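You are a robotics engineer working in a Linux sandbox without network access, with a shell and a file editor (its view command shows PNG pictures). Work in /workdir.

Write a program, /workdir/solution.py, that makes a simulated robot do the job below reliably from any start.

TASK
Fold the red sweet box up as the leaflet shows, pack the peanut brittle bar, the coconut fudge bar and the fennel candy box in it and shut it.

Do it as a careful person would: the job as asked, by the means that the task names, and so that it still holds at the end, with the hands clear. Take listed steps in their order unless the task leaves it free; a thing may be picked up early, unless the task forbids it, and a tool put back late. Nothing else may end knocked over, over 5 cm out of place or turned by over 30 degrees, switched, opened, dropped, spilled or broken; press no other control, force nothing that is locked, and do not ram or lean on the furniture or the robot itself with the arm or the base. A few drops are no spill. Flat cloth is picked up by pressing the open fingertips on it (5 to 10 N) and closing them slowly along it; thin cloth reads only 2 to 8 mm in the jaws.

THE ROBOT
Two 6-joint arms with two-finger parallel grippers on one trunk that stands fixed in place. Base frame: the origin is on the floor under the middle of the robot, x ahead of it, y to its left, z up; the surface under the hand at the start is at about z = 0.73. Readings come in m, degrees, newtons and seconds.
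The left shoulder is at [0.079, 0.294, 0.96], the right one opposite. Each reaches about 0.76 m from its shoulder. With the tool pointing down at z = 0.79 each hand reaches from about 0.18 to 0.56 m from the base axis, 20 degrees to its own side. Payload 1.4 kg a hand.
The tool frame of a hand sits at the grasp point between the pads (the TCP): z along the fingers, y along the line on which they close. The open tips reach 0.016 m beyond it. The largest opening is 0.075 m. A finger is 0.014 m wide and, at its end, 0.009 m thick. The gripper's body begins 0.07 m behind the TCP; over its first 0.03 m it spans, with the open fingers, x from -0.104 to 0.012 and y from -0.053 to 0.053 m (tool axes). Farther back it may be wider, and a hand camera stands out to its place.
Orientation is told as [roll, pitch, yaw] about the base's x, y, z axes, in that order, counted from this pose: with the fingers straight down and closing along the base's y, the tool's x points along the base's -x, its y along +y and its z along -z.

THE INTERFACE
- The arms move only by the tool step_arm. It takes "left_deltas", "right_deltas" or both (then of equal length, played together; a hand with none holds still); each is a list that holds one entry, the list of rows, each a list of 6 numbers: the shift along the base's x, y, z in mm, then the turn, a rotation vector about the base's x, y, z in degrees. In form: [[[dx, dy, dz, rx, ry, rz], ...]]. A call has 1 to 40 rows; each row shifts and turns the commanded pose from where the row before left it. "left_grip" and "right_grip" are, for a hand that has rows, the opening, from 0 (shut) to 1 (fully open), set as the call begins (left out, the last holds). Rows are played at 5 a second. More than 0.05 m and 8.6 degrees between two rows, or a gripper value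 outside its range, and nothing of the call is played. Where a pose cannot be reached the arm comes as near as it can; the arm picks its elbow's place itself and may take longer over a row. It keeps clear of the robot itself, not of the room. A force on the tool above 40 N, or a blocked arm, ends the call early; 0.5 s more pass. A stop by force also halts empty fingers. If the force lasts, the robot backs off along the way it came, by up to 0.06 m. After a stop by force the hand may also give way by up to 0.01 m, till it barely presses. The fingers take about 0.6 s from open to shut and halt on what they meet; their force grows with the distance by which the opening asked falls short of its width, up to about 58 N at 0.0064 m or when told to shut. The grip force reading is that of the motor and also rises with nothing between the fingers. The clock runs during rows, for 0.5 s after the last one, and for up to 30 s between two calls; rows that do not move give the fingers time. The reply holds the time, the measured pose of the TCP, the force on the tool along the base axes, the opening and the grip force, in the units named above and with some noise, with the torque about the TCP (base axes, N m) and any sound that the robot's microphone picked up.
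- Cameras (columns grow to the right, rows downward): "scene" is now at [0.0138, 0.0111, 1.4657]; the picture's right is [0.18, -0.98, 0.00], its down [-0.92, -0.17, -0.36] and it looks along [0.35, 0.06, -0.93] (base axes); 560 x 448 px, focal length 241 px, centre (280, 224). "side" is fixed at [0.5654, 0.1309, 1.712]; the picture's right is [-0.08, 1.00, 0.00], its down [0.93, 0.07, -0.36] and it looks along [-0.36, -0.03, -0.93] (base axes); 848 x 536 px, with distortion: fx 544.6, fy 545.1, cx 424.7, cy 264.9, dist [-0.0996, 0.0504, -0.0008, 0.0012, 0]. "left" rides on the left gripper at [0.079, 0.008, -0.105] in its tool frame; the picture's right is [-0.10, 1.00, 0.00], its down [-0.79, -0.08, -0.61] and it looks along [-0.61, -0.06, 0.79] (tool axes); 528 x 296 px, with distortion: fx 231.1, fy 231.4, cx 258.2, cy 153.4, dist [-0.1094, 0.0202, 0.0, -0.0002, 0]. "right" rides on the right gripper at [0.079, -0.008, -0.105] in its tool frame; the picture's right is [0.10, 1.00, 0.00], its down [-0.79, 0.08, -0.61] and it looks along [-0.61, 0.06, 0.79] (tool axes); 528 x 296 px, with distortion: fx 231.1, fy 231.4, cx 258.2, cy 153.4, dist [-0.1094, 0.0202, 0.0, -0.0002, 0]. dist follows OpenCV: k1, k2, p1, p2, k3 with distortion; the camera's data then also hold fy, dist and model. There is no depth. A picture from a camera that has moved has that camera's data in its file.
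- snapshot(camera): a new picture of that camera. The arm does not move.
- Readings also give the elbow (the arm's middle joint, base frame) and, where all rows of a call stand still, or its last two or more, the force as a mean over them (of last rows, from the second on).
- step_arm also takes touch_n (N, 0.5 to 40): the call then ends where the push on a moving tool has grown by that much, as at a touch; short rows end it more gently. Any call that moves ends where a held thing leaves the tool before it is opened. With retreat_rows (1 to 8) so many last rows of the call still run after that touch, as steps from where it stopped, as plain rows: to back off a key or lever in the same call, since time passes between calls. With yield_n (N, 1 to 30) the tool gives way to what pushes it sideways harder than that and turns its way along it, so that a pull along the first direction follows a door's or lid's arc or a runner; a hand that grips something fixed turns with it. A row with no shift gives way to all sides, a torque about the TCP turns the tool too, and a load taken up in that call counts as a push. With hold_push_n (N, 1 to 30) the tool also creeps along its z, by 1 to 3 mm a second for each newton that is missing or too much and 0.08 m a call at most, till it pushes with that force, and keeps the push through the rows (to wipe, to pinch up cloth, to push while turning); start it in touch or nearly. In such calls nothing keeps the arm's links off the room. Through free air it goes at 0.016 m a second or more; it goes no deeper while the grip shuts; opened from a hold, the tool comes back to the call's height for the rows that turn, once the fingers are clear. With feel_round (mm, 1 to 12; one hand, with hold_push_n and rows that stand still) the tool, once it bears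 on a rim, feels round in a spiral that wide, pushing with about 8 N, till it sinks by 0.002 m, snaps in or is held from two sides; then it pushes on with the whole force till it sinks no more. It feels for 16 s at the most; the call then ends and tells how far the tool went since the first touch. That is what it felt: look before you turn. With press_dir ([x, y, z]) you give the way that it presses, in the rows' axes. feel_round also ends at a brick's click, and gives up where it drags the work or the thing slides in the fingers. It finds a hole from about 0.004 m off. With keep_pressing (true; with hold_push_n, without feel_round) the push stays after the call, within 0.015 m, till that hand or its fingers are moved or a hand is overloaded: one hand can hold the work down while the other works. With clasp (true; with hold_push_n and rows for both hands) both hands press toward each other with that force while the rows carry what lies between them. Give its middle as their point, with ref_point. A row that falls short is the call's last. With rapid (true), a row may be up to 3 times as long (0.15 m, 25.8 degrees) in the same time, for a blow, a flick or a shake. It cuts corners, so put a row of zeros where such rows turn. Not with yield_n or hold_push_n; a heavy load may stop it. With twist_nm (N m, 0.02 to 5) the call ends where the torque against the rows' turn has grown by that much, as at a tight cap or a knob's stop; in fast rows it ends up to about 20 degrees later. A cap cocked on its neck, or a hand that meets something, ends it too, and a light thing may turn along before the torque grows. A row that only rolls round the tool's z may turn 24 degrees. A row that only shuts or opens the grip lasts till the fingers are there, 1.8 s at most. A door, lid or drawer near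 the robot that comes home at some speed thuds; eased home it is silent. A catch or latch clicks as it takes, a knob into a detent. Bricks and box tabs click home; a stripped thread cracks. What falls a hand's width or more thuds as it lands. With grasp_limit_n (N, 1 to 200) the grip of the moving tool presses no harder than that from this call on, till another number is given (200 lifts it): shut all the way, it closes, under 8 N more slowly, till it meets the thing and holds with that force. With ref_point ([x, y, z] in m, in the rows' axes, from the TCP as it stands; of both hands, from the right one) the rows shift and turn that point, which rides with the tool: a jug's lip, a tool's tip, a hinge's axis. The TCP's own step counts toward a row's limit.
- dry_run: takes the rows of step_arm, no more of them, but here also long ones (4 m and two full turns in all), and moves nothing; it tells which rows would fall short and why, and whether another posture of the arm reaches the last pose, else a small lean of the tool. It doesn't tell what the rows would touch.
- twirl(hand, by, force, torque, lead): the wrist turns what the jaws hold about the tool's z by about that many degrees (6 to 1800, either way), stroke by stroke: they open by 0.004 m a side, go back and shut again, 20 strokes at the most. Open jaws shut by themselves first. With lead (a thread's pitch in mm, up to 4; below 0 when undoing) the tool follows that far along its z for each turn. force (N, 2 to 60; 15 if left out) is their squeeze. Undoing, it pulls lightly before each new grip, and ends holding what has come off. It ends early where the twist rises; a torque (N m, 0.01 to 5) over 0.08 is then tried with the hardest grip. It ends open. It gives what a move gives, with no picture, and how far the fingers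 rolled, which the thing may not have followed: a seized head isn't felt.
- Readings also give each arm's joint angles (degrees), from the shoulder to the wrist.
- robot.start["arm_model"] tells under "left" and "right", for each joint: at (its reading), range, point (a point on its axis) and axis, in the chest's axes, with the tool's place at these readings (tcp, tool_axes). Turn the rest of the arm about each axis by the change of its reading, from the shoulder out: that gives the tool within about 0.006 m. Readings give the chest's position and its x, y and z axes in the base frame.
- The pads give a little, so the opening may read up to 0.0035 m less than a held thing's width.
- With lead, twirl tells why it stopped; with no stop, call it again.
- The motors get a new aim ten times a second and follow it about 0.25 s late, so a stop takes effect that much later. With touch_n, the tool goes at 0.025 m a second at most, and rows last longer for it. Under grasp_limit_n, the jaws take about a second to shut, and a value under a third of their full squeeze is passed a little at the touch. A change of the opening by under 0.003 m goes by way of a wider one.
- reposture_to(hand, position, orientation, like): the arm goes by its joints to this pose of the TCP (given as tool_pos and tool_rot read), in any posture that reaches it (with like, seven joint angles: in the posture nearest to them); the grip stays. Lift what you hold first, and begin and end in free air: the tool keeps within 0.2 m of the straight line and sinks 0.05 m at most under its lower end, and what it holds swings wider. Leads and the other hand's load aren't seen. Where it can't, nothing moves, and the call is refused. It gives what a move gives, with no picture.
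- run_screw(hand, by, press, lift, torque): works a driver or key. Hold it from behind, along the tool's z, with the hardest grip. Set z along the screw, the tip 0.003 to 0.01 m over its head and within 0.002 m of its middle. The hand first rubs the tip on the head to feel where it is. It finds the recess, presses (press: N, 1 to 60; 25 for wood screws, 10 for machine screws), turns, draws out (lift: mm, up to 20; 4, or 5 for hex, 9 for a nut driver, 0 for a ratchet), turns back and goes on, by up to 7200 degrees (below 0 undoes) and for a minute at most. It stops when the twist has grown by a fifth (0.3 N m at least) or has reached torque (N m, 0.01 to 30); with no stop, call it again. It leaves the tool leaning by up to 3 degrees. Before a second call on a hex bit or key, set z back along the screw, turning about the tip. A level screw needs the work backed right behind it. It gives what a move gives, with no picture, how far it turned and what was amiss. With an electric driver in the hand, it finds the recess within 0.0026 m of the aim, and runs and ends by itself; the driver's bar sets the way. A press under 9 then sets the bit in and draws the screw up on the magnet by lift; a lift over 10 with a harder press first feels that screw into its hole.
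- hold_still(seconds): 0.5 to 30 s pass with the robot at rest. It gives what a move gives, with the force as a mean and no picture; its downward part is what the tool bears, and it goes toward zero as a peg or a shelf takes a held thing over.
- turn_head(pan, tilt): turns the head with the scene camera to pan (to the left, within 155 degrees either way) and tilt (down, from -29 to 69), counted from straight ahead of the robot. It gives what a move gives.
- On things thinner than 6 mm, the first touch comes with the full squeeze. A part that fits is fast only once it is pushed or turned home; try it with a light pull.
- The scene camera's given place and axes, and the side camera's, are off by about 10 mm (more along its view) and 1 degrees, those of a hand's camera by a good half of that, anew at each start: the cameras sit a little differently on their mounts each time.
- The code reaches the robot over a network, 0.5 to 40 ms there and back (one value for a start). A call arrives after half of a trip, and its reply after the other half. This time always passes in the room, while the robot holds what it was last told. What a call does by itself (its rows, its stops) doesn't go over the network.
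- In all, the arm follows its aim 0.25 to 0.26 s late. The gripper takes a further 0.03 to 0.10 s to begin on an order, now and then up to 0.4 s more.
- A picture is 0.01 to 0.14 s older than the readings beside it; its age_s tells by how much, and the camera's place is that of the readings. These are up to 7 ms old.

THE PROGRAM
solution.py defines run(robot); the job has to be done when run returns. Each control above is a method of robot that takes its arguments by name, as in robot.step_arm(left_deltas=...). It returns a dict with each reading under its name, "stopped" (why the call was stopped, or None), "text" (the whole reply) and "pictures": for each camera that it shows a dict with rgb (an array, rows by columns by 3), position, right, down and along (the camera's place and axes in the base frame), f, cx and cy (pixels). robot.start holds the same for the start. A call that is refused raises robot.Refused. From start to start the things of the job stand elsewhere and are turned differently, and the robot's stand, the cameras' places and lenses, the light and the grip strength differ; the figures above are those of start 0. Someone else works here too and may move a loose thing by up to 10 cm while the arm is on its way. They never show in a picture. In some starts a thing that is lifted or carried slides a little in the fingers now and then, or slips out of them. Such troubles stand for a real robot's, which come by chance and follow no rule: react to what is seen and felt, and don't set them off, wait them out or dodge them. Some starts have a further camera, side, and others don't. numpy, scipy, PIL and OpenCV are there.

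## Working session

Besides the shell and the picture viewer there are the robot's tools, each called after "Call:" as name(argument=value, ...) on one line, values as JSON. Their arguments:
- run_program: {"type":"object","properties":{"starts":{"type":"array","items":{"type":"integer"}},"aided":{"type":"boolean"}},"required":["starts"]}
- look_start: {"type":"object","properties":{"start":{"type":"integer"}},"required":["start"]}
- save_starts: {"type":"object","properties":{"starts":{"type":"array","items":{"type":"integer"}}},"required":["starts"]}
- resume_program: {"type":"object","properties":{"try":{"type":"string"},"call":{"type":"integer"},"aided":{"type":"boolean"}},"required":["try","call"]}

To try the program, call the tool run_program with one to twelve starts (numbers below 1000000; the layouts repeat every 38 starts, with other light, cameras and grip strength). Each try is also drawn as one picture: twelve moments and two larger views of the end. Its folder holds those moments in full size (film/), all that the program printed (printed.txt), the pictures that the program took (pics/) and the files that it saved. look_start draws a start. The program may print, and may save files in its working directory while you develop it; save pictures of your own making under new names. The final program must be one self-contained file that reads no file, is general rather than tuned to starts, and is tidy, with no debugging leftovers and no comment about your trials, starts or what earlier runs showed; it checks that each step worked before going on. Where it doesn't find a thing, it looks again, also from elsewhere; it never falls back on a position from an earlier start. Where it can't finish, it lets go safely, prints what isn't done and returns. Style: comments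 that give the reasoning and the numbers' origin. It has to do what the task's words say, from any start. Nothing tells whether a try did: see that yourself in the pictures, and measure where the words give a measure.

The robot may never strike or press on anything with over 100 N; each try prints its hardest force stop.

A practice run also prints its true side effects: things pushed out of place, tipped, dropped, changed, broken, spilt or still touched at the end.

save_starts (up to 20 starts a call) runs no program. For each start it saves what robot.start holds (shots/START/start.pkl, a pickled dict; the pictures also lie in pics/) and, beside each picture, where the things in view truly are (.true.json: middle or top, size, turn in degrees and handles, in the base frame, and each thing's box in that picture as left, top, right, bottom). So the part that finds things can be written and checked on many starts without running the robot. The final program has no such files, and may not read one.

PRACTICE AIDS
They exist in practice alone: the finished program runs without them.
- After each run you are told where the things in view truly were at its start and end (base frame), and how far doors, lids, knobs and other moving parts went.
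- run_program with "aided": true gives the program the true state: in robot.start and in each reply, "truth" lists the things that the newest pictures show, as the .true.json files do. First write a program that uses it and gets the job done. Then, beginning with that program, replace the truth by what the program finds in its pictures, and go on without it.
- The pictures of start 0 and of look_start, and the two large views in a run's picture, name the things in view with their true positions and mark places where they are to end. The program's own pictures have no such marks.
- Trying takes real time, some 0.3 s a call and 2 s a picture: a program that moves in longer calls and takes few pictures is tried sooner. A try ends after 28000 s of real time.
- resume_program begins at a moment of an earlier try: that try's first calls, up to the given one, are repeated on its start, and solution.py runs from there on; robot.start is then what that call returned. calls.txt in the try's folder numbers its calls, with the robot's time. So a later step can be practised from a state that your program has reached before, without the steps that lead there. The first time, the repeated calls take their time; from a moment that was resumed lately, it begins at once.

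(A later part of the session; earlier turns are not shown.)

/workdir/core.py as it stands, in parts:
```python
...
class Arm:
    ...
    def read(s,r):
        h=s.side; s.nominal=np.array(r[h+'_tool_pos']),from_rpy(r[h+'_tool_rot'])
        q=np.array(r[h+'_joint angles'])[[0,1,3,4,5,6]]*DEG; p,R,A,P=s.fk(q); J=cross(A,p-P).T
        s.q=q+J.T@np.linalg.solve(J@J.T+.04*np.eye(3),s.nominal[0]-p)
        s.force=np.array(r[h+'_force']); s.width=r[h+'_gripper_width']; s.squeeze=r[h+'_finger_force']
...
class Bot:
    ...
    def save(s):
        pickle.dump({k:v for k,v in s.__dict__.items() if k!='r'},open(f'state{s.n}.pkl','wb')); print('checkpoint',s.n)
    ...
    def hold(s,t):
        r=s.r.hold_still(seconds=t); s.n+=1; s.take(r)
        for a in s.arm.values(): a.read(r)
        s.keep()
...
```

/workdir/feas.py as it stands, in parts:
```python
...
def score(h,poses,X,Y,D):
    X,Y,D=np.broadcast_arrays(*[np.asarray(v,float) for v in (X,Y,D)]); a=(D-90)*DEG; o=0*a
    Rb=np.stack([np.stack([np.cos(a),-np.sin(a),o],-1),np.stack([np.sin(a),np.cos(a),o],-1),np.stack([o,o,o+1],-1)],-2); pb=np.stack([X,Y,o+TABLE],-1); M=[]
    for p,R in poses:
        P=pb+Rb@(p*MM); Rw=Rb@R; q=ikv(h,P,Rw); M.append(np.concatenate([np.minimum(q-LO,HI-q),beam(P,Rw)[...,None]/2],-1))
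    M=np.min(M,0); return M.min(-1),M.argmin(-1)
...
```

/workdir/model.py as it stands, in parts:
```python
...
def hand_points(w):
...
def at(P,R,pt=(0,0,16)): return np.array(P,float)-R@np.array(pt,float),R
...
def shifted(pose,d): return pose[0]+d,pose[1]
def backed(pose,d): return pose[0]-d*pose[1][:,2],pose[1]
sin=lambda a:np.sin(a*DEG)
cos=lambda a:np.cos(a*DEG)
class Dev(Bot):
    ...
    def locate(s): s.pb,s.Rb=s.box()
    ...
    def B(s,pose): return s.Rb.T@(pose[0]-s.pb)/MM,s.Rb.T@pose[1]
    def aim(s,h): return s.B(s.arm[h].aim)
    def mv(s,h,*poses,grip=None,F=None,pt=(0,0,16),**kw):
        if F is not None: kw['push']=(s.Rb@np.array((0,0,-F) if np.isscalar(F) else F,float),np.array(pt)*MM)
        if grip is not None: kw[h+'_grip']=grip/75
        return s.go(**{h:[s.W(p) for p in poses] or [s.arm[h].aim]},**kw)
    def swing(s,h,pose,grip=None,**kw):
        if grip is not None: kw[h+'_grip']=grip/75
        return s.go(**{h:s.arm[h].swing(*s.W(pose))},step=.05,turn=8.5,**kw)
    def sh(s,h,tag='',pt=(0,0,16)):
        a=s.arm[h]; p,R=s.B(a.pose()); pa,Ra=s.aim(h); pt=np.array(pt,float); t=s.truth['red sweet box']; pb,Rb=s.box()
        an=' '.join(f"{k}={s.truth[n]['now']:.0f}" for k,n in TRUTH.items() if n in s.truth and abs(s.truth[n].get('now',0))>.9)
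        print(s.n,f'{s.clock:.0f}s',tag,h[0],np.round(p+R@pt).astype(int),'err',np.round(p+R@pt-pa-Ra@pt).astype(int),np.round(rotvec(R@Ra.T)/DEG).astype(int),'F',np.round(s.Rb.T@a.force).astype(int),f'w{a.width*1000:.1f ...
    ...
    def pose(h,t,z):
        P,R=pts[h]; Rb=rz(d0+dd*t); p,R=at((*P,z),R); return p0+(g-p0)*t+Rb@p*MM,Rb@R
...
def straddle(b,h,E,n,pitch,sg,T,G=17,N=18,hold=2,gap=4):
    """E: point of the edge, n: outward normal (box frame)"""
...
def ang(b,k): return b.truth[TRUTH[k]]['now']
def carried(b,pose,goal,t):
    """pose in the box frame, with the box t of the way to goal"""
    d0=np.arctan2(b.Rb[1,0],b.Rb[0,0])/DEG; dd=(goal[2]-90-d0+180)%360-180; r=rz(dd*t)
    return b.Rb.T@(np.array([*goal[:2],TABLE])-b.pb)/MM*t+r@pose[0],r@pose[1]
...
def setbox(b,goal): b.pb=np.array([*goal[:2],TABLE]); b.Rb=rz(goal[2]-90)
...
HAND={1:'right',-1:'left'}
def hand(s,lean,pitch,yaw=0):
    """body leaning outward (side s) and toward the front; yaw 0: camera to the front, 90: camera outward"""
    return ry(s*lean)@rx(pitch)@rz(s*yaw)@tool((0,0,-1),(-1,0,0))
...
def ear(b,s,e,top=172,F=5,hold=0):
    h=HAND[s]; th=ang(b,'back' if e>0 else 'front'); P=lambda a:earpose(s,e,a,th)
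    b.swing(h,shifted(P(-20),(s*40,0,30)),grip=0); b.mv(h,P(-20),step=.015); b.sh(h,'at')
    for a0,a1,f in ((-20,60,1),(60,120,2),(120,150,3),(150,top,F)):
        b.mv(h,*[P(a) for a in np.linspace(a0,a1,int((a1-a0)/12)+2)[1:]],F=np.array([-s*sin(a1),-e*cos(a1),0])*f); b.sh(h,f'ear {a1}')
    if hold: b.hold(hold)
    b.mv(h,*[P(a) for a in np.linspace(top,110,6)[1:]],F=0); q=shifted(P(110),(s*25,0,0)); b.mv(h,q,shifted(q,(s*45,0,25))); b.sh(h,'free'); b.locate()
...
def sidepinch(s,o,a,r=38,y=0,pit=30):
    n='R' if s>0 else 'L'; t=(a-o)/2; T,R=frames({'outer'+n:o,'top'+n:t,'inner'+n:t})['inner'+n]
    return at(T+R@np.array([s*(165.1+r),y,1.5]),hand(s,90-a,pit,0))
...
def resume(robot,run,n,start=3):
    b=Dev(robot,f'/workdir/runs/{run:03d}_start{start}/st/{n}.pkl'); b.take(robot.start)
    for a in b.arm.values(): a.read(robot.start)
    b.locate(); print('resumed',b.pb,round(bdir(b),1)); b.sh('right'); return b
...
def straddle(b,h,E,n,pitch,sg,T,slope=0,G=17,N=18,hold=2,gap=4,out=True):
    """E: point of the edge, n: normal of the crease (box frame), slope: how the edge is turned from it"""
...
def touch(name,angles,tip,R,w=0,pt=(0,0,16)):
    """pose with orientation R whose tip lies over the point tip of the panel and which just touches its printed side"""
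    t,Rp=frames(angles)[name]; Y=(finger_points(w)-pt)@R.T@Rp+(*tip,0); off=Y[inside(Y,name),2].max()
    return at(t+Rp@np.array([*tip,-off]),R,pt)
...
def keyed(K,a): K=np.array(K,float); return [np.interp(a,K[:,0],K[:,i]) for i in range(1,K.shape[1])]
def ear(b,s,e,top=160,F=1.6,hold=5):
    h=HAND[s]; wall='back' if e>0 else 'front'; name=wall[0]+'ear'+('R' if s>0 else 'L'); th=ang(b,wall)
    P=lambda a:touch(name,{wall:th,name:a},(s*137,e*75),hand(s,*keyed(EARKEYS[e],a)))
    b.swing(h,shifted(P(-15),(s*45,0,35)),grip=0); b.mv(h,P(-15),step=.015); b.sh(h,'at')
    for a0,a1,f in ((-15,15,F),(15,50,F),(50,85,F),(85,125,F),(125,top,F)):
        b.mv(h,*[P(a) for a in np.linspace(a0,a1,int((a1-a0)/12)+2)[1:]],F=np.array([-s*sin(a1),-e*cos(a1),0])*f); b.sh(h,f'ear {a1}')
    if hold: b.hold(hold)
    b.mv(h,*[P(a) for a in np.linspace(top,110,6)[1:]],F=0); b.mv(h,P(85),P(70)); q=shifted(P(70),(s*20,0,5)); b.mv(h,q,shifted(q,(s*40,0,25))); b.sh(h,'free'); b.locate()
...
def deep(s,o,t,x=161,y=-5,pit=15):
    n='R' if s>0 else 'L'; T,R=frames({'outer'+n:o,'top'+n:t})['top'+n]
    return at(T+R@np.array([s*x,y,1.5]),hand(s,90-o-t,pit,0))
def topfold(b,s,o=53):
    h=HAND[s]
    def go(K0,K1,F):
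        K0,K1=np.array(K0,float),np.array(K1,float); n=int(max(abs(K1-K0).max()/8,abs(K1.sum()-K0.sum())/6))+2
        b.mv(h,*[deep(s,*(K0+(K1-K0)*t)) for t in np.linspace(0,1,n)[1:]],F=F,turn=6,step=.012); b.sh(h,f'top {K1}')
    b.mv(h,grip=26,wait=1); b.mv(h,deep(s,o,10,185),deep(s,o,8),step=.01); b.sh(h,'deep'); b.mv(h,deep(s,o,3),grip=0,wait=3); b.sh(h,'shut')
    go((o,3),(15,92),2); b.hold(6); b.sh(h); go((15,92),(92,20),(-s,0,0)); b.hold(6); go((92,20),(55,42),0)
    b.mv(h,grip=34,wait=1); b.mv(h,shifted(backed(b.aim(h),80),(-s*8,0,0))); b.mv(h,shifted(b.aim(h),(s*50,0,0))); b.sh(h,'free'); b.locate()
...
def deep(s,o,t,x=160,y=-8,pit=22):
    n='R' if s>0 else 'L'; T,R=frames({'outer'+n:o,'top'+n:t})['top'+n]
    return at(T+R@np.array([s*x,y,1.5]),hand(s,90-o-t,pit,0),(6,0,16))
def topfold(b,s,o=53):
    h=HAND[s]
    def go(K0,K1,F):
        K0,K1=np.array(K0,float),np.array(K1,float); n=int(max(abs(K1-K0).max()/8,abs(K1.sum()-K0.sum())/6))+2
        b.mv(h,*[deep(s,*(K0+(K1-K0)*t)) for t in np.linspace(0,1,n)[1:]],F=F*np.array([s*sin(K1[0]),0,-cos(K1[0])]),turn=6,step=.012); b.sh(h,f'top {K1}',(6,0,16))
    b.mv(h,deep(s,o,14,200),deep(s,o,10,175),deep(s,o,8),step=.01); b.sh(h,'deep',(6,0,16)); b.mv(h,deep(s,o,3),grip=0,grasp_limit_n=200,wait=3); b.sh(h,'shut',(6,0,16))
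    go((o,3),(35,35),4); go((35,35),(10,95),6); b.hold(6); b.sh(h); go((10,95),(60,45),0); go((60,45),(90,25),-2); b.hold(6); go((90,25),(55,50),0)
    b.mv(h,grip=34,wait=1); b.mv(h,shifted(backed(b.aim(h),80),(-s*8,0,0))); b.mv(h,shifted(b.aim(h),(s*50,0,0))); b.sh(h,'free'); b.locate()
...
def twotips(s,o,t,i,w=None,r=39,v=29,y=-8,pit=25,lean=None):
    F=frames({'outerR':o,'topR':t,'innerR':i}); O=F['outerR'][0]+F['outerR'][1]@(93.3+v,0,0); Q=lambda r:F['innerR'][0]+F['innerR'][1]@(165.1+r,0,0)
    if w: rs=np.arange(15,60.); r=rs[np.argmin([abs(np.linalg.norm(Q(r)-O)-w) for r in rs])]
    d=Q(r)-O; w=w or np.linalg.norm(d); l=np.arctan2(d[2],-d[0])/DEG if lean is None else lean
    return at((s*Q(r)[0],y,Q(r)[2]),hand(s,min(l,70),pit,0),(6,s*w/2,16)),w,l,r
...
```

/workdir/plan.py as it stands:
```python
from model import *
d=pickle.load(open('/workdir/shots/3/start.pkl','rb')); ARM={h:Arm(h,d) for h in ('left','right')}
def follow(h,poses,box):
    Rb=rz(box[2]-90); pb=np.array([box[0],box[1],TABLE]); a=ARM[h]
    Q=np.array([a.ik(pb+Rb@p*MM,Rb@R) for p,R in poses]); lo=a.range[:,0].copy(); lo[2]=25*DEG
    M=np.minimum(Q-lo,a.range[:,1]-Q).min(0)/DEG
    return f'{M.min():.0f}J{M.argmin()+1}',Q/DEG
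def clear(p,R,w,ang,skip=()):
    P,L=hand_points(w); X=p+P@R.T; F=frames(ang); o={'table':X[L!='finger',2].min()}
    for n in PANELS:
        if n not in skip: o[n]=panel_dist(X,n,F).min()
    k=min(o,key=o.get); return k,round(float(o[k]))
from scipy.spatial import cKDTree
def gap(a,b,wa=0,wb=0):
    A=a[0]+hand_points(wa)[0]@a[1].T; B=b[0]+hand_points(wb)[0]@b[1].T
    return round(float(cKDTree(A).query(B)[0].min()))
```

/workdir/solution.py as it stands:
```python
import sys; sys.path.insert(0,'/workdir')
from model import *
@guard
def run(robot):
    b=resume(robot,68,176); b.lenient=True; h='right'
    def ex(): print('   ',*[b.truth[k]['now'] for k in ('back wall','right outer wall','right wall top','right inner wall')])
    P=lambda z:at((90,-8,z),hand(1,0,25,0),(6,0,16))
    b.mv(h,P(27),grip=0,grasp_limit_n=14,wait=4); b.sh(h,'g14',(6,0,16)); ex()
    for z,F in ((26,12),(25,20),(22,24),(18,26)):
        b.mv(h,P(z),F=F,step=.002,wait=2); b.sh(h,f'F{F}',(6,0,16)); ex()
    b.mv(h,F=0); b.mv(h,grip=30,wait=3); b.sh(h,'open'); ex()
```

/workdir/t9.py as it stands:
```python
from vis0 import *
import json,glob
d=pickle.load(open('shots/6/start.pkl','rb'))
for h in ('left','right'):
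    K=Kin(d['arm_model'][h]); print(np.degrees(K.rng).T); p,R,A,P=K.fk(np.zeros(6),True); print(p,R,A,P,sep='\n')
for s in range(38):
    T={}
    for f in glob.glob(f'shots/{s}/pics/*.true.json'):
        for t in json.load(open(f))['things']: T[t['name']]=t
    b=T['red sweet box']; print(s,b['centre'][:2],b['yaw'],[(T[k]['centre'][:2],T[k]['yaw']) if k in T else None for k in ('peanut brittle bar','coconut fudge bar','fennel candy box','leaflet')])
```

View /workdir/start0/pics/000_side.png

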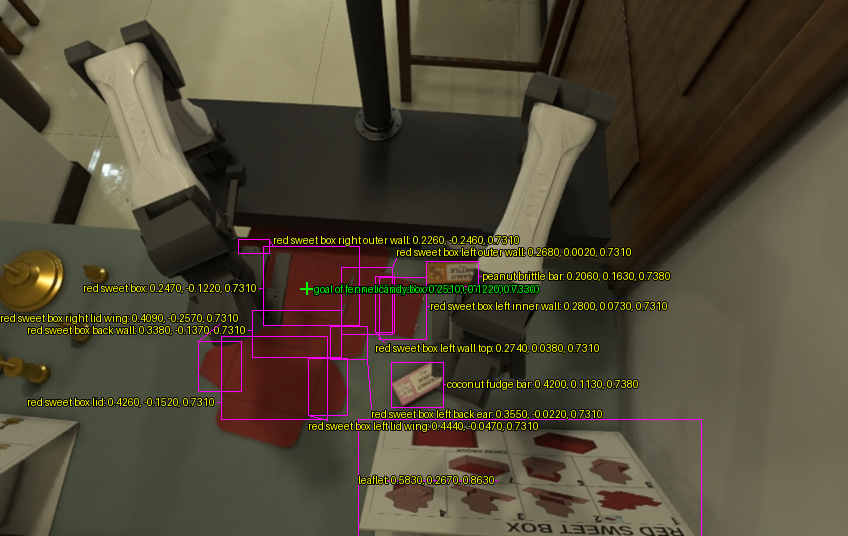

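```bash
cd /workdir; ls runs/072_start3 runs/072_start3/film; tail -20 runs/072_start3/printed.txt; sed -n 214,252p model.py | cut -c1-260; python3 t9.py
```

```text
runs/072_start3:
calls.txt
film
film.png
printed.txt
solution.py
st

runs/072_start3/film:
00_342s.png
01_342s.png
02_342s.png
03_361s.png
04_361s.png
05_361s.png
06_361s.png
07_361s.png
08_361s.png
09_361s.png
10_361s.png
11_361s.png
resumed [ 0.41 -0.11  0.73] -1.3
176 351s  r [90 -5 28] err [-2 -3 -1] [-1  0  0] F [-1  0  3] w8.2/59 front=84 back=92 fearR=90 bearR=90 outerR=90 topR=70 innerR=110 wingR=-2 | box [0 0 2] 0.0 0
177 352s g14 r [ 90 -11  26] err [ 0 -3 -1] [-1  0  0] F [0 0 4] w8.9/15 front=84 back=92 fearR=90 bearR=90 outerR=90 topR=70 innerR=110 wingR=-2 | box [0 0 2] 0.0 0
    92.3 90.0 70.2 109.9
178 354s F12 r [89 -9 25] err [-1 -1 -1] [0 1 0] F [ 0  1 16] w8.9/16 front=84 back=92 fearR=90 bearR=90 outerR=90 topR=73 innerR=107 wingR=-2 | box [0 0 1] 0.0 0
    92.3 89.9 72.7 107.4
NOTE 179 {'heard': 'click, click'}
SOUND 179 heard: click, click
179 355s F20 r [ 90 -17  12] err [  0  -9 -13] [-2  1  0] F [ 0  4 17] w9.4/12 front=84 back=91 fearR=90 bearR=90 outerR=90 topR=83 innerR=97 wingR=-2 | box [ 0 -1  1] 0.0 0
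    91.2 89.7 83.0 97.4
180 357s F24 r [ 90 -22   1] err [  0 -14 -21] [-3  1  0] F [-1  5 16] w9.3/12 front=84 back=91 fearR=90 bearR=90 outerR=90 topR=85 innerR=96 wingR=-2 | box [ 0 -2  2] -0.3 0
    91.2 89.7 84.6 95.8
181 358s F26 r [ 90 -21   1] err [  0 -13 -17] [-3  1  0] F [-2  4 23] w9.5/12 front=84 back=91 fearR=90 bearR=90 outerR=90 topR=85 innerR=96 wingR=-2 | box [ 0 -2  2] 0.0 0
    91.2 89.7 84.6 95.8
183 361s open r [87 -1 24] err [-3  1  4] [0 1 1] F [-1  0 -2] w30.2/0 front=84 back=91 fearR=90 bearR=90 outerR=90 topR=84 innerR=95 wingR=-2 | box [2 2 3] 0.8 1
    91.2 89.6 83.9 95.4
        return rollpose(s,s*q[0]+9*cos(lean),q[2]-9*sin(lean),lean,w)
    p=P(o,a,30); b.swing(h,shifted(p,(s*25,0,40)),grip=w); b.mv(h,shifted(p,(s*15,0,0)),p,step=.015); b.sh(h,'at')
    b.mv(h,*[P(o+(88-o)*t,a+(150-a)*t,30) for t in np.linspace(0,1,8)[1:]],F=(-s*1.5,0,-1),step=.012); b.sh(h,'150')
    b.mv(h,*[P(88,a,l) for a,l in ((160,28),(170,26),(180,22),(190,18))],F=2.5,step=.012); b.sh(h,'190')
    b.mv(h,rollpose(s,96-w,45,8,w),rollpose(s,96-w,32,0,w),F=2,step=.008); b.sh(h,'down')
    r=b.mv(h,rollpose(s,84,32,0,12),grip=12,F=0,step=.004); b.sh(h,'12'); r=b.mv(h,grip=0,wait=3); b.sh(h,'shut')
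    b.mv(h,grip=30,wait=1); b.mv(h,shifted(b.aim(h),(0,-15,65)),step=.015); b.sh(h,'free'); b.locate()
def natural(h,P):
    v=np.array(P[:2])-(.06,.3 if h=='left' else -.3); t=np.clip((np.linalg.norm(v)-.38)*220,0,40)
    return rz(np.arctan2(v[1],v[0])/DEG)@ry(-t)@DOWN
def cage(b,goal,pts):
    def Q(h,t,z):
        P=b.W(carried(b,(np.array([*pts[h],z],float),np.eye(3)),goal,t))[0]; R=natural(h,P); return P-.016*R[:,2],R
    b.go(**{h:b.arm[h].swing(*Q(h,0,35)) for h in pts},step=.05,turn=8.5,left_grip=0,right_grip=0)
    b.go(**{h:Q(h,0,3) for h in pts},step=.008); b.go(**{h:Q(h,0,1) for h in pts},push=(np.array([0,0,-3.]),np.array([0,0,.016])))
    b.go(**{h:[Q(h,t,1) for t in np.linspace(0,1,12)[1:]] for h in pts},step=.012)
    b.go(**{h:Q(h,1,40) for h in pts},push=(np.zeros(3),np.zeros(3)),step=.012); b.locate(); print('caged',b.pb*1000,bdir(b))
def resume(robot,run,n,start=3):
    b=Dev(robot,f'/workdir/runs/{run:03d}_start{start}/st/{n}.pkl'); b.take(robot.start)
    for a in b.arm.values(): a.read(robot.start)
    b.locate(); print('resumed',b.pb,round(bdir(b),1)); b.sh('right'); return b
def push(b,h,P,f,s):
    """fingertip at P pushes the flat blank along f (box frame) so that its middle goes s"""
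    P=np.array([*P,0.]); f=unit([*f,0]); c=np.array([0,59,0.]); w=np.cross(P-c,f)[2]/150**2; c=c+np.cross((0,0,1),f)/w
    def Q(P,z):
        P=b.pb+b.Rb@(P+(0,0,z))*MM; v=P[:2]-(.06,.3 if h=='left' else -.3); R=rz(np.arctan2(v[1],v[0])/DEG)@DOWN; return P-.016*R[:,2],R
    b.go(**{h:b.arm[h].swing(*Q(P-6*f,30)),h+'_grip':0},step=.05,turn=8.5); b.go(**{h:Q(P-6*f,2)},step=.01); b.go(**{h:Q(P-6*f,0)},push=(np.array([0,0,-.3]),np.array([0,0,.016])))
    W=[c+rot((0,0,w*t))@(P-c) for t in np.linspace(0,s,8)]
    b.go(**{h:[Q(p,0) for p in W]},step=.012); b.go(**{h:Q(W[-1],35)},push=(np.zeros(3),np.zeros(3)),step=.012); b.sh(h,'pushed'); b.locate(); print(b.pb,bdir(b))
def straddle(b,h,E,n,pitch,sg,T,slope=0,G=17,N=18,hold=2,gap=4,out=True):
    """E: point of the edge, n: normal of the crease (box frame), slope: how the edge is turned from it"""
    n=np.array([*n,0.]); up=np.array([0,0,1.]); ax=np.cross(n,up); xo=5*np.sign(-pitch)
    R=tool(-up,sg*n); R=rz(slope-5*np.sign(xo)*(np.cross(up,R[:,0])@n))@R@ry(pitch); lean=lambda t:rot(ax*t*DEG)@R
    A=(xo,sg*37.5,16); P=np.array([*E,0.])+n*gap; W=lambda:b.arm[h].width*1000
    b.swing(h,at(P+30*up,lean(-6),A),grip=75); b.mv(h,at(P+8*up,lean(-6),A),at(P+2*up,lean(-6),A),step=.006)
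    b.mv(h,at(P,lean(-6),A),F=.5,pt=A); P=P-n*(gap+1)
    b.mv(h,at(P,lean(-6),A),F=np.array([0,0,-.5])-n*.5,pt=A,step=.003)
    b.mv(h,at(P,lean(-2.5),A),F=14,pt=(xo,-sg*10,16))
    b.mv(h,grip=0,grasp_limit_n=9,wait=5); w=W(); b.sh(h,'shut',(xo,sg*w/2,16)); ok=w>55
[[-148.  -88.    2.  -88.    2. -118.]
 [ 173.  118.  175.   88.  178.  118.]]
[0.0641 0.1337 1.543 ]
[[ 1.      0.0001  0.0001]
 [ 0.0001 -0.     -1.    ]
 [-0.0001  1.     -0.    ]]
[[ 0.      0.     -1.    ]
 [-0.0001  1.      0.    ]
 [-0.0001  1.      0.    ]
 [-0.0001  1.     -0.    ]
 [-1.     -0.0001  0.0001]
 [-0.0001  1.      0.0001]]
[[ 0.06    0.3     0.9191]
 [ 0.08    0.2999  0.96  ]
 [ 0.08    0.3     1.224 ]
 [ 0.02    0.3     1.469 ]
 [-0.0195  0.3001  1.543 ]
 [ 0.0201  0.2647  1.543 ]]
[[-148.  -88.    2.  -88.    2. -118.]
 [ 173.  118.  175.   88.  178.  118.]]
[ 0.0639 -0.1337  1.543 ]
[[ 1.      0.0001 -0.0001]
 [ 0.0001  0.      1.    ]
 [ 0.0001 -1.      0.    ]]
[[ 0.      0.      1.    ]
 [-0.0001  1.      0.    ]
 [-0.0001  1.      0.    ]
 [-0.0001  1.      0.    ]
 [ 1.      0.0001  0.    ]
 [-0.0001  1.      0.    ]]
[[ 0.06   -0.3     0.9191]
 [ 0.08   -0.3     0.96  ]
 [ 0.0799 -0.3     1.224 ]
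 [ 0.0199 -0.2999  1.469 ]
 [-0.0196 -0.3     1.543 ]
 [ 0.0199 -0.2647  1.543 ]]
0 [0.247, -0.122] -100.0 [([0.206, 0.163], -84.0), ([0.42, 0.113], -56.0), ([0.379, 0.225], -71.0), ([0.583, 0.267], -88.0)]
1 [0.456, -0.069] -76.0 [([0.261, 0.199], -105.0), ([0.339, 0.389], -101.0), ([0.439, 0.285], -140.0), None]
2 [0.505, -0.052] 159.0 [([0.349, 0.366], -34.0), ([0.272, 0.193], -114.0), ([0.436, 0.214], -57.0), None]
3 [0.414, -0.085] -94.0 [([0.222, 0.152], 72.0), ([0.377, 0.342], -89.0), ([0.375, 0.215], -135.0), None]
4 [0.403, -0.138] -89.0 [([0.308, 0.374], -29.0), ([0.289, 0.129], -121.0), ([0.478, 0.231], 145.0), ([0.653, 0.242], -88.0)]
5 [0.512, -0.105] 142.0 [([0.492, 0.216], -2.0), ([0.337, 0.238], -100.0), ([0.318, 0.126], 65.0), None]
6 [0.402, -0.125] -92.0 [([0.309, 0.16], -101.0), ([0.414, 0.204], -159.0), ([0.538, 0.208], 126.0), None]
7 [0.343, -0.135] -91.0 [([0.203, 0.191], -147.0), ([0.346, 0.244], 168.0), ([0.417, 0.146], 170.0), None]
8 [0.321, -0.199] -71.0 [([0.262, 0.305], -120.0), ([0.265, 0.11], -81.0), ([0.393, 0.089], -32.0), ([0.632, 0.225], -93.0)]
9 [0.312, -0.024] -103.0 [([0.349, 0.37], -179.0), ([0.375, 0.249], 128.0), ([0.477, 0.155], 179.0), None]
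10 [0.431, -0.156] -144.0 [([0.542, 0.28], 39.0), ([0.462, 0.151], 154.0), ([0.372, 0.057], -1.0), None]
11 [0.453, -0.064] -142.0 [([0.55, 0.183], -80.0), ([0.39, 0.297], 84.0), ([0.354, 0.189], 141.0), None]
12 [0.436, 0.049] -121.0 [([0.407, 0.45], 22.0), ([0.398, 0.278], 0.0), ([0.527, 0.331], 124.0), None]
13 [0.435, -0.162] -104.0 [([0.354, 0.42], 77.0), ([0.488, 0.166], 13.0), ([0.345, 0.15], 67.0), None]
14 [0.41, -0.115] -84.0 [([0.358, 0.211], 171.0), ([0.449, 0.366], 180.0), ([0.485, 0.216], 179.0), None]
15 [0.394, -0.178] -111.0 [([0.336, 0.118], -60.0), ([0.312, 0.346], -136.0), ([0.424, 0.242], 156.0), None]
16 [0.456, 0.156] -46.0 [([0.291, 0.381], -171.0), ([0.228, 0.497], 135.0), ([0.454, 0.404], -91.0), ([0.451, 0.634], -47.0)]
17 [0.245, -0.218] -114.0 [([0.264, 0.109], 169.0), ([0.261, 0.292], -45.0), ([0.369, 0.167], -100.0), ([0.594, 0.259], -91.0)]
18 [0.356, -0.171] -120.0 [([0.268, 0.302], -105.0), ([0.267, 0.169], 51.0), ([0.382, 0.156], 67.0), ([0.57, 0.258], -96.0)]
19 [0.317, -0.093] -103.0 [([0.324, 0.267], 98.0), ([0.315, 0.374], 20.0), ([0.46, 0.127], 134.0), ([0.631, 0.262], -95.0)]
20 [0.444, -0.146] -87.0 [([0.378, 0.353], 159.0), ([0.24, 0.274], 48.0), ([0.28, 0.082], 91.0), ([0.639, 0.305], -90.0)]
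21 [0.3, -0.134] -103.0 [([0.227, 0.296], -37.0), ([0.391, 0.133], 146.0), ([0.354, 0.319], 103.0), None]
22 [0.444, 0.16] -60.0 [([0.255, 0.281], 128.0), ([0.234, 0.476], 177.0), ([0.427, 0.433], -23.0), ([0.475, 0.637], -44.0)]
23 [0.423, -0.038] 140.0 [([0.302, 0.228], 75.0), ([0.418, 0.206], -140.0), ([0.541, 0.126], 113.0), None]
24 [0.355, -0.199] -99.0 [([0.247, 0.108], 180.0), ([0.408, 0.137], -114.0), ([0.3, 0.302], -102.0), None]
25 [0.342, -0.135] -98.0 [([0.292, 0.246], 41.0), ([0.424, 0.168], -54.0), ([0.529, 0.174], 152.0), ([0.689, 0.255], -90.0)]
26 [0.446, -0.172] -117.0 [([0.496, 0.246], 90.0), ([0.623, 0.054], -163.0), ([0.385, 0.083], 30.0), None]
27 [0.411, -0.138] -109.0 [([0.473, 0.325], -18.0), ([0.377, 0.281], -87.0), ([0.525, 0.228], -170.0), None]
28 [0.311, -0.212] 145.0 [([0.482, 0.038], 17.0), ([0.561, 0.132], 156.0), ([0.566, -0.027], 131.0), None]
29 [0.422, -0.118] -94.0 [([0.376, 0.279], -89.0), ([0.517, 0.198], -96.0), ([0.589, 0.071], 132.0), None]
30 [0.321, -0.125] -105.0 [([0.39, 0.217], 142.0), ([0.514, 0.274], -136.0), ([0.498, 0.118], 114.0), None]
31 [0.321, -0.17] -142.0 [([0.554, -0.147], 176.0), ([0.441, 0.083], 27.0), ([0.644, 0.014], -79.0), None]
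32 [0.33, -0.122] -118.0 [([0.329, 0.147], 38.0), ([0.455, 0.272], -111.0), ([0.442, 0.161], 31.0), None]
33 [0.365, -0.169] -90.0 [([0.238, 0.175], 135.0), ([0.355, 0.248], 115.0), ([0.454, 0.126], -75.0), None]
34 [0.357, -0.248] -130.0 [([0.554, 0.152], 41.0), ([0.472, 0.006], 157.0), ([0.643, 0.044], 167.0), None]
35 [0.249, -0.147] -88.0 [([0.268, 0.307], 127.0), ([0.386, 0.229], 60.0), ([0.346, 0.09], -142.0), None]
36 [0.453, -0.186] -111.0 [([0.4, 0.227], 3.0), ([0.508, 0.149], -158.0), ([0.574, 0.288], 82.0), None]
37 [0.399, -0.08] -84.0 [([0.466, 0.299], -151.0), ([0.385, 0.192], 8.0), ([0.536, 0.144], 111.0), None]
```

```bash
cd /workdir; cat dp.py t23.py feas.py; tail -12 runs/064_start3/printed.txt | cut -c1-220; cat runs/064_start3/solution.py runs/068_start3/solution.py
```

```text
from feas import *
import itertools
def fine_points(w):
    P,L=hand_points(w); Q=[]
    prof=np.array([(16,-5,6,9),(8,-11,6,9),(0,-19,6,9),(-13,-30,6,9),(-26,-41,6,13),(-40,-52,6,19),(-55,-65,6,19)],float)
    for z in np.arange(16,-56,-4.):
        x0,x1,t=[np.interp(-z,-prof[:,0],prof[:,i]) for i in (1,2,3)]
        for s in (1,-1):
            for x in np.linspace(x0,x1,int((x1-x0)/7)+2):
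                for y in ((0,t) if w>3 else (t,)): Q.append((x,s*(w/2+y),z))
    return np.array(Q),P[L!='finger']
def dist(X,names,F):
    sh=X.shape[:-1]; X=X.reshape(-1,3); return np.min([panel_dist(X,n,F) for n in names],0).reshape(sh)
def margins(h,p,R,box):
    Rb=rz(box[2]-90); P=np.array([box[0],box[1],TABLE])+p@Rb.T*MM; Rw=Rb@R; q=ikv(h,P,Rw)
    return np.minimum(np.minimum(q-LO,HI-q).min(-1),beam(P,Rw)/2)
MX=np.diag([-1.,1,1]); MT=np.diag([1.,-1,1])
def mirrored(p,R): return p*(-1,1,1),MX@R@MT
def best_path(costs,Rs,wt=.15):
    D=np.arccos(np.clip((np.einsum('aij,bij->ab',Rs,Rs)-1)/2,-1,1))/DEG; D=wt*D*D/20
    acc=costs[0]; back=[]
    for c in costs[1:]:
        T=acc[:,None]+D; back.append(T.argmin(0)); acc=T.min(0)+c
    k=[acc.argmin()]
    for b in back[::-1]: k.append(b[k[-1]])
    return k[::-1]
from dp import *
import sys; e,wing,w=map(int,sys.argv[1:4])
H=at((-80,0,3),hand(-1,35,0,90)); HT=cKDTree(H[0]+hand_points(70)[0]@H[1].T)
G=np.array(list(itertools.product(range(0,61,10),range(-10,41,10),range(-60,121,15))),float); Rs=np.array([hand(1,*g) for g in G])
FP,BP=fine_points(w); name='bearR' if e>0 else 'fearR'; wall='back' if e>0 else 'front'
TP=np.array([0,-w/2,16.])
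A=[-15,10,35,60,85,110,130,150,168]; costs=[]; info=[]
box=(.41,-.09,0)
for a in A:
    base={'front':84,'back':80,'fearR':88 if e>0 else 0,'wingR':wing}; base[name]=max(a,0); F=frames(base); t,R=frames({**base,name:a})[name]
    Y=np.einsum('ji,njk,pk->npi',R,Rs,FP-TP)           # finger points in ear axes, about the tip
    tip=np.array([89.9+47,e*(59+15),0.]); Y=Y+tip
    over=(Y[...,0]<146)&(Y[...,0]>89)&(np.abs(Y[...,1])>62)&(np.abs(Y[...,1])<122); z=np.where(over,Y[...,2],-99); k=z.argmax(1); off=z.max(1); c=Y[np.arange(len(G)),k]
    T=t+(tip-off[:,None]*(0,0,1))@R.T; p=T-Rs@TP
    ratio=(np.abs(c[:,1])-59)/(c[:,0]-89.9)
    m=np.minimum(margins('right',p,Rs,box),margins('left',*mirrored(p,Rs),box))
    XB=p[:,None]+np.einsum('nij,pj->npi',Rs,BP); XF=p[:,None]+np.einsum('nij,pj->npi',Rs,FP[::3])
    cl=np.full(len(G),-20.); ok=(m>0)&(ratio<.8)&(XB[...,2].min(1)>8)
    X=np.concatenate([XB,XF],1)[ok]; d=[XB[ok][...,2].min(1)-3,dist(XB[ok],[name],F).min(1)]
    for bk in ((74,88) if e>0 else (80,)):
        F2=frames({**base,'back':bk}); d.append(dist(X,['lid','wingR','flap']+(['front','fearR'] if e>0 else ['back','bearR']),F2).min(1))
    d.append(HT.query(XB[ok])[0].min(1)-10); d.append(dist(XB[ok],[wall],F).min(1)); d.append(dist(XF[ok],[wall],F).min(1)+15)
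    cl[ok]=np.min(d,0)
    costs.append(np.maximum(0,22-cl)**2/10+np.maximum(0,14-m)**2/4+np.maximum(0,ratio-.35)*60); info.append((cl,m,ratio,off))
for a,k,i in zip(A,best_path(costs,Rs),info): print(a,G[k].astype(int),'c%.0f m%.0f r%.2f o%.0f'%tuple(v[k] for v in i),end=' | ')
print(sys.argv[1:])
from plan import *
LO=np.array([-148,-88,25,-88,2,-118.]); HI=np.array([173,118,175,88,178,118.])
def ikv(h,p,R):
    sg=1 if h=='right' else -1; x,y,z=R[...,0],R[...,1],R[...,2]; w=p-.044*x-.1663*z-(.06,-.3*sg,.96); b=np.arctan2(w[...,1],w[...,0]); o=0*b
    r=np.stack([np.cos(b),np.sin(b),o],-1); l=np.stack([-np.sin(b),np.cos(b),o],-1); dot=lambda a,b:(a*b).sum(-1)
    th=np.arctan2(dot(z,r),z[...,2])%(2*np.pi); e1=np.cos(th)[...,None]*r-np.stack([o,o,np.sin(th)],-1); u0=np.hypot(w[...,0],w[...,1])-.02-.074*np.sin(th); u1=w[...,2]-.074*np.cos(th)
    a,f=.264,np.hypot(.06,.245); c=(u0*u0+u1*u1-a*a-f*f)/(2*a*f); e=np.arccos(np.clip(c,-1,1)); q2=np.arctan2(u0,u1)-np.arctan2(f*np.sin(e),a+f*np.cos(e)); q3=e+np.arctan2(.06,.245)
    return np.stack([sg*b,q2,np.where(c<1,q3,-c),th-q2-q3,np.arccos(np.clip(sg*dot(z,l),-1,1)),sg*np.arctan2(-dot(e1,y),dot(e1,x))],-1)/DEG
SPH=np.array([(-45,0,-85,58),(-45,0,-125,52),(-44,0,-166,52),(75,0,-115,28),(0,0,5,12),(-25,0,-40,35)],float)*MM
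def beam(p,R):
    c=p[...,None,:]+np.einsum('...ij,kj->...ki',R,SPH[:,:3]); e=np.maximum((-1,-.42,.825)-c,c-(.165,.42,.9))
    return (np.linalg.norm(np.maximum(e,0),axis=-1)+np.minimum(e.max(-1),0)-SPH[:,3]).min(-1)/MM
def score(h,poses,X,Y,D):
    X,Y,D=np.broadcast_arrays(*[np.asarray(v,float) for v in (X,Y,D)]); a=(D-90)*DEG; o=0*a
    Rb=np.stack([np.stack([np.cos(a),-np.sin(a),o],-1),np.stack([np.sin(a),np.cos(a),o],-1),np.stack([o,o,o+1],-1)],-2); pb=np.stack([X,Y,o+TABLE],-1); M=[]
    for p,R in poses:
        P=pb+Rb@(p*MM); Rw=Rb@R; q=ikv(h,P,Rw); M.append(np.concatenate([np.minimum(q-LO,HI-q),beam(P,Rw)[...,None]/2],-1))
    M=np.min(M,0); return M.min(-1),M.argmin(-1)
def table(h,poses,xs=(.32,.36,.40,.44,.48),ys=(-.2,-.1,0),ds=(-60,-45,-30,-15,0,15,30),tag=''):
    print(tag,h,'| cols: dir',ds,'for y',ys)
    for x in xs:
        s=f'{x:.2f}'
        for y in ys:
            m,k=score(h,poses,x,y,np.array(ds)); s+=' |'+''.join(f'{a:3.0f}' if a>=1 else '  '+'abcdefB'[b] for a,b in zip(m,k))
        print(s)
def pinch(panel,ang,tip,pitch,flip=1,s=(0,1),out=(1,0)):
    """hand in the panel's plane; s = in-plane direction to the free edge, leaning by pitch toward out"""
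    z=-(cos(pitch)*np.array([*s,0.])+sin(pitch)*np.array([*out,0.]))
    return on(panel,ang,(*tip,1.5),z,(0,0,flip))
resumed [ 0.41 -0.11  0.73] -1.9
145 279s  r [191  -5 132] err [0 1 6] [ 0 -2  1] F [-1  4 -1] w24.5/0 front=84 back=77 fearR=90 bearR=89 outerR=49 innerR=21 wingR=-1 bearL=-1 | box [0 0 1] 0.0 0
147 284s deep r [136 -11  53] err [-1 -3  1] [ 0 -2  1] F [0 0 2] w30.3/0 front=84 back=77 fearR=90 bearR=89 outerR=49 innerR=21 wingR=-1 bearL=-1 | box [0 0 1] 0.0 0
148 285s shut r [137 -11  52] err [ 0 -3  0] [ 0 -1  1] F [-2 -1  0] w2.1/60 front=84 back=77 fearR=90 bearR=89 outerR=49 topR=-1 innerR=5 wingR=-1 bearL=-1 | box [0 0 2] 0.0 0
149 287s top [35. 35.] r [147  -9  42] err [ 0 -1  1] [ 0 -1  1] F [-1  4  0] w2.1/60 front=84 back=77 fearR=90 bearR=89 outerR=36 topR=27 innerR=8 wingR=-1 bearL=-1 | box [0 0 1] 0.0 0
150 289s top [10. 95.] r [157  -9  12] err [ 0 -1 -3] [ 0 -1  0] F [ 1 -5  4] w2.1/60 front=84 back=77 fearR=90 bearR=89 outerR=7 topR=91 innerR=8 wingR=-1 bearL=-1 | box [0 0 2] 0.3 0
151 296s  r [157  -4  14] err [ 0 -1 -3] [ 0 -1  0] F [ 1 -4  3] w2.1/60 front=84 back=77 fearR=90 bearR=89 outerR=7 topR=91 innerR=8 wingR=-1 bearL=-1 | box [0 0 2] 0.3 0
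152 298s top [60. 45.] r [125  -9  62] err [ 0 -1  3] [ 0 -2  1] F [ 1 -3 -3] w2.1/60 front=84 back=77 fearR=90 bearR=89 outerR=59 topR=42 innerR=5 wingR=-1 bearL=-1 | box [0 1 2] 0.5 1
153 299s top [90. 25.] r [94 -9 69] err [ 1 -1  1] [ 0 -1  0] F [ 6 -4  0] w2.0/60 front=84 back=77 fearR=90 bearR=89 outerR=90 topR=24 innerR=2 wingR=-1 bearL=-1 | box [0 1 2] 0.3 0
155 307s top [55. 50.] r [129  -8  59] err [-2  0  3] [ 0 -1  1] F [-3  3 -2] w2.0/60 front=84 back=77 fearR=90 bearR=90 outerR=58 topR=46 innerR=2 wingR=-1 bearL=-1 | box [0 1 1] 0.5 0
158 310s free r [153 -32 135] err [0 1 5] [ 0 -1  1] F [-2  3  1] w34.3/0 front=84 back=77 fearR=90 bearR=90 outerR=50 topR=46 innerR=11 wingR=-1 bearL=-1 | box [0 1 1] 0.5 0
checkpoint 158
import sys; sys.path.insert(0,'/workdir')
from model import *
@guard
def run(robot):
    b=resume(robot,62,145); h='right'
    b.swing(h,deep(1,49,18,245),grip=30)
    topfold(b,1,49); b.save()
import sys; sys.path.insert(0,'/workdir')
from model import *
@guard
def run(robot):
    b=resume(robot,64,158); b.lenient=True; h='left'
    b.mv('right',shifted(b.aim('right'),(50,0,10)))
    letgo(b,-1,110)
    e=lambda a:pinch('bearL',{'back':a},(-127,59+39),24,-1,(0,1),(-1,0)); a=ang(b,'back')
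    e=lambda a:at(frames({'back':a})['back'][0]+frames({'back':a})['back'][1]@(-127,98,1.5),rx(a-90)@hand(-1,24,0,-90))
    b.swing(h,shifted(backed(e(a),45),(-30,-40,20)),grip=24); b.mv(h,backed(e(a),45),e(a),step=.012); b.mv(h,grip=0,grasp_limit_n=200,wait=3); b.sh(h,'shut')
    b.mv(h,e(85),e(93),F=(0,-1,-10),step=.005); b.sh(h,'held'); b.locate(); b.save()
    roll(b,1); b.save()
```

```bash
cd /workdir; cat > t26.py <<'E'
from feas import *
def keyposes(s):
    n='R' if s>0 else 'L'; K={}
    for e in (1,-1):
        wall='back' if e>0 else 'front'; name=wall[0]+'ear'+n
        K['ear%+d'%e]=[touch(name,{wall:84,name:a},(s*137,e*75),hand(s,*keyed(EARKEYS[e],a))) for a in (-15,35,60,85,110,130,160)]
    K['straddle']=[at((s*228,-15,0),ry(-s*t)@hand(s,0,25,0),(0,-s*37,16)) for t in (-6,20,44)]
    K['scoop']=[shifted(backed(sidepinch(s,0,45,46),45),(s*10,0,-10)),sidepinch(s,0,45,40),sidepinch(s,50,80,40)]
    K['deep']=[deep(s,49,18,245),deep(s,49,3),deep(s,10,95),deep(s,90,25)]
    K['roll']=[backed(twotips(s,50,49,13,72)[0],50),twotips(s,90,49,13,72)[0],twotips(s,91,74,45)[0],at((s*90,-8,14),hand(s,0,25,0),(6,0,16))]
    return K
def leaf(poses,box):
    Rb=rz(box[2]-90); P=hand_points(40)[0]; m=999
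    for p,R in poses:
        X=np.array([box[0],box[1],TABLE])+(p+P@R.T)@Rb.T*MM
        m=min(m,np.maximum(.01-X[:,1],(.47+.5*(X[:,2]-.73)-X[:,0])*.9).min()*1000)
    return m
for box in [(.41,-.11,0),(.38,-.12,0),(.36,-.12,0),(.34,-.12,0),(.34,-.08,0),(.32,-.1,0),(.36,-.12,10),(.34,-.12,10),(.34,-.1,-10)]:
    o=str(box)
    for s in (1,-1):
        o+=' || '
        for k,P in keyposes(s).items():
            m,j=score(HAND[s],P,*box); o+=f'{k[:5]} {m:.0f}{"abcdefB"[j]}'+(f'/{leaf(P,box):.0f} ' if s<0 and k=='ear+1' else ' ')
    print(o)
E
python3 t26.py
```

```text
(0.41, -0.11, 0) || ear+1 26d ear-1 41B strad 39c scoop 32B deep 48B roll 16e  || ear+1 41e/-99 ear-1 22f strad 31d scoop 28c deep 11d roll 19d 
(0.38, -0.12, 0) || ear+1 24c ear-1 26B strad 24B scoop 17B deep 33B roll 17e  || ear+1 33B/-76 ear-1 19f strad 24B scoop 17B deep 12d roll 11d 
(0.36, -0.12, 0) || ear+1 19c ear-1 16B strad 14B scoop 7B deep 23B roll 10B  || ear+1 23B/-58 ear-1 16B strad 14B scoop 7B deep 14d roll 6d 
(0.34, -0.12, 0) || ear+1 14B ear-1 6B strad 4B scoop -3B deep 13B roll -0B  || ear+1 14B/-40 ear-1 6B strad 4B scoop -3B deep 13B roll -0B 
(0.34, -0.08, 0) || ear+1 14c ear-1 6B strad 4B scoop -3B deep 13B roll -0B  || ear+1 14B/-40 ear-1 6B strad 4B scoop -3B deep 13B roll -0B 
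(0.32, -0.1, 0) || ear+1 5B ear-1 -4B strad -5B scoop -13B deep 3B roll -10B  || ear+1 5B/-22 ear-1 -4B strad -5B scoop -13B deep 3B roll -10B 
(0.36, -0.12, 10) || ear+1 17d ear-1 29B strad 31B scoop 33B deep 28B roll 21e  || ear+1 14B/-22 ear-1 4f strad -2B scoop -17B deep 4d roll -17d 
(0.34, -0.12, 10) || ear+1 21c ear-1 19B strad 22B scoop 23B deep 18B roll 19B  || ear+1 6B/-4 ear-1 -6B strad -11B scoop -20B deep -3B roll -25d 
(0.34, -0.1, -10) || ear+1 5c ear-1 -6B strad -11B scoop -20B deep -3B roll -20B  || ear+1 22B/-68 ear-1 19B strad 22B scoop 23B deep 18B roll 19B 
```

```bash
cd /workdir; cat >> model.py <<'E'
def side(b,s):
    h=HAND[s]; n='R' if s>0 else 'L'; A=lambda:sum(ang(b,k+n) for k in ('outer','top','inner'))
    for k in range(3):
        if A()>12: break
        straddle(b,h,(s*(165+63.4*cos(A())),-15),(s,0),-25,-s,44)
    w=50; off=max(w/2,66*sin(45-A())+7); p0=shifted(sidepinch(s,0,45,46),np.array([s*sin(45),0,-cos(45)])*(off-w/2))
    b.swing(h,backed(p0,45),grip=w); b.mv(h,p0,step=.012); b.sh(h,'in')
    b.mv(h,sidepinch(s,0,45,46),sidepinch(s,0,45,40),grip=18,grasp_limit_n=200,step=.004); b.mv(h,grip=0,wait=2); b.sh(h,'shut')
    def go(o0,a0,o1,a1,F):
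        b.mv(h,*[sidepinch(s,o0+(o1-o0)*t,a0+(a1-a0)*t,40) for t in np.linspace(0,1,11)[1:]],F=F,turn=6,step=.012); b.sh(h,f'side {o1} {a1}')
    go(0,45,92,104,(-s*1,0,0)); b.hold(3); go(92,104,50,70,0); b.mv(h,grip=30,wait=2); b.sh(h,'open')
    topfold(b,s,ang(b,'outer'+n))
def roll(b,s):
    h=HAND[s]; n='R' if s>0 else 'L'; o,t,i=[ang(b,k+n) for k in ('outer','top','inner')]; w=72; O=lambda w:(6,-s*w/2,16)
    P=[twotips(s,u,t+3,i+2,w)[0] for u in np.linspace(o,90,8)]; P[0]=backed(P[0],12)
    b.swing(h,backed(P[0],45),grip=w); b.mv(h,P[0],step=.015); b.sh(h,'at',O(w))
    b.mv(h,*P[1:5],F=(-s*3,0,0),pt=O(w),step=.008,turn=4); b.sh(h,'half',O(w))
    b.mv(h,*P[5:],F=(-s*6,0,0),pt=O(w),step=.008,turn=4); b.sh(h,'up',O(w))
    for A,t,F in ((170,62,6),(190,70,5),(210,74,4),(230,77,3),(248,80,2)):
        p,w,l,r=twotips(s,91,t,A-91-t); b.mv(h,p,grip=w,F=(-s*F,0,-2),pt=O(w),step=.006,turn=4,grasp_limit_n=200); b.sh(h,f'A {A}',O(w))
    P=lambda z:at((s*90,-8,z),hand(s,0,25,0),(6,0,16))
    b.mv(h,P(27),grip=0,F=3,wait=8); b.sh(h,'shut')
    b.mv(h,P(27),grip=0,grasp_limit_n=14,wait=4)
    for z,F in ((26,12),(25,20),(22,24)):
        r=b.mv(h,P(z),F=F,step=.002,wait=2); b.sh(h,f'F{F}',(6,0,16))
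        if 'click' in r.get('heard',''): break
def carry(b,h,goal,F=3):
    p=b.B(b.arm[h].pose()); b.mv(h,*[carried(b,b.aim(h),goal,t) for t in np.linspace(0,1,9)[1:]],F=F,step=.015,turn=5); setbox(b,goal); b.sh(h,'carried'); b.locate()
E
cat > solution.py <<'E'
import sys; sys.path.insert(0,'/workdir')
from model import *
@guard
def run(robot):
    b=resume(robot,72,183); b.lenient=True
    b.mv('left',F=0); b.mv('left',grip=24,wait=2); b.mv('left',backed(b.aim('left'),50)); b.mv('left',shifted(b.aim('left'),(-30,-60,30))); b.sh('left'); b.locate()
    b.mv('right',at((90,-8,40),hand(1,0,25,0))); b.mv('right',grip=0,grasp_limit_n=200,wait=3); b.sh('right','shut')
    carry(b,'right',(.39,-.13,28),5); ear(b,-1,1,150,hold=4)
    carry(b,'right',(.41,-.11,-3),5); ear(b,-1,-1,150,hold=4); b.save()
    side(b,-1); roll(b,-1); b.save()
E
python3 - <<'E'
exec(open('/workdir/t26.py').read().split('for box')[0])
for box in [(.39,-.13,28),(.39,-.13,20),(.37,-.13,20),(.41,-.11,-3)]:
    K=keyposes(-1); print(box,score('left',K['ear+1'],*box),leaf(K['ear+1'],box),score('right',[at((90,-8,40),hand(1,0,25,0))],*box))
E
```

```text
(0.39, -0.13, 28) (np.float64(10.300875642213388), np.int64(6)) 26.037708120998047 (np.float64(51.093222729715364), np.int64(2))
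(0.39, -0.13, 20) (np.float64(20.440282016962005), np.int64(6)) -8.658315792714495 (np.float64(47.302827898716785), np.int64(2))
(0.37, -0.13, 20) (np.float64(11.55705104399108), np.int64(6)) 9.341684207285523 (np.float64(42.183135571198235), np.int64(6))
(0.41, -0.11, -3) (np.float64(34.85553343719369), np.int64(2)) -105.38580398472615 (np.float64(40.566839575208014), np.int64(6))
```

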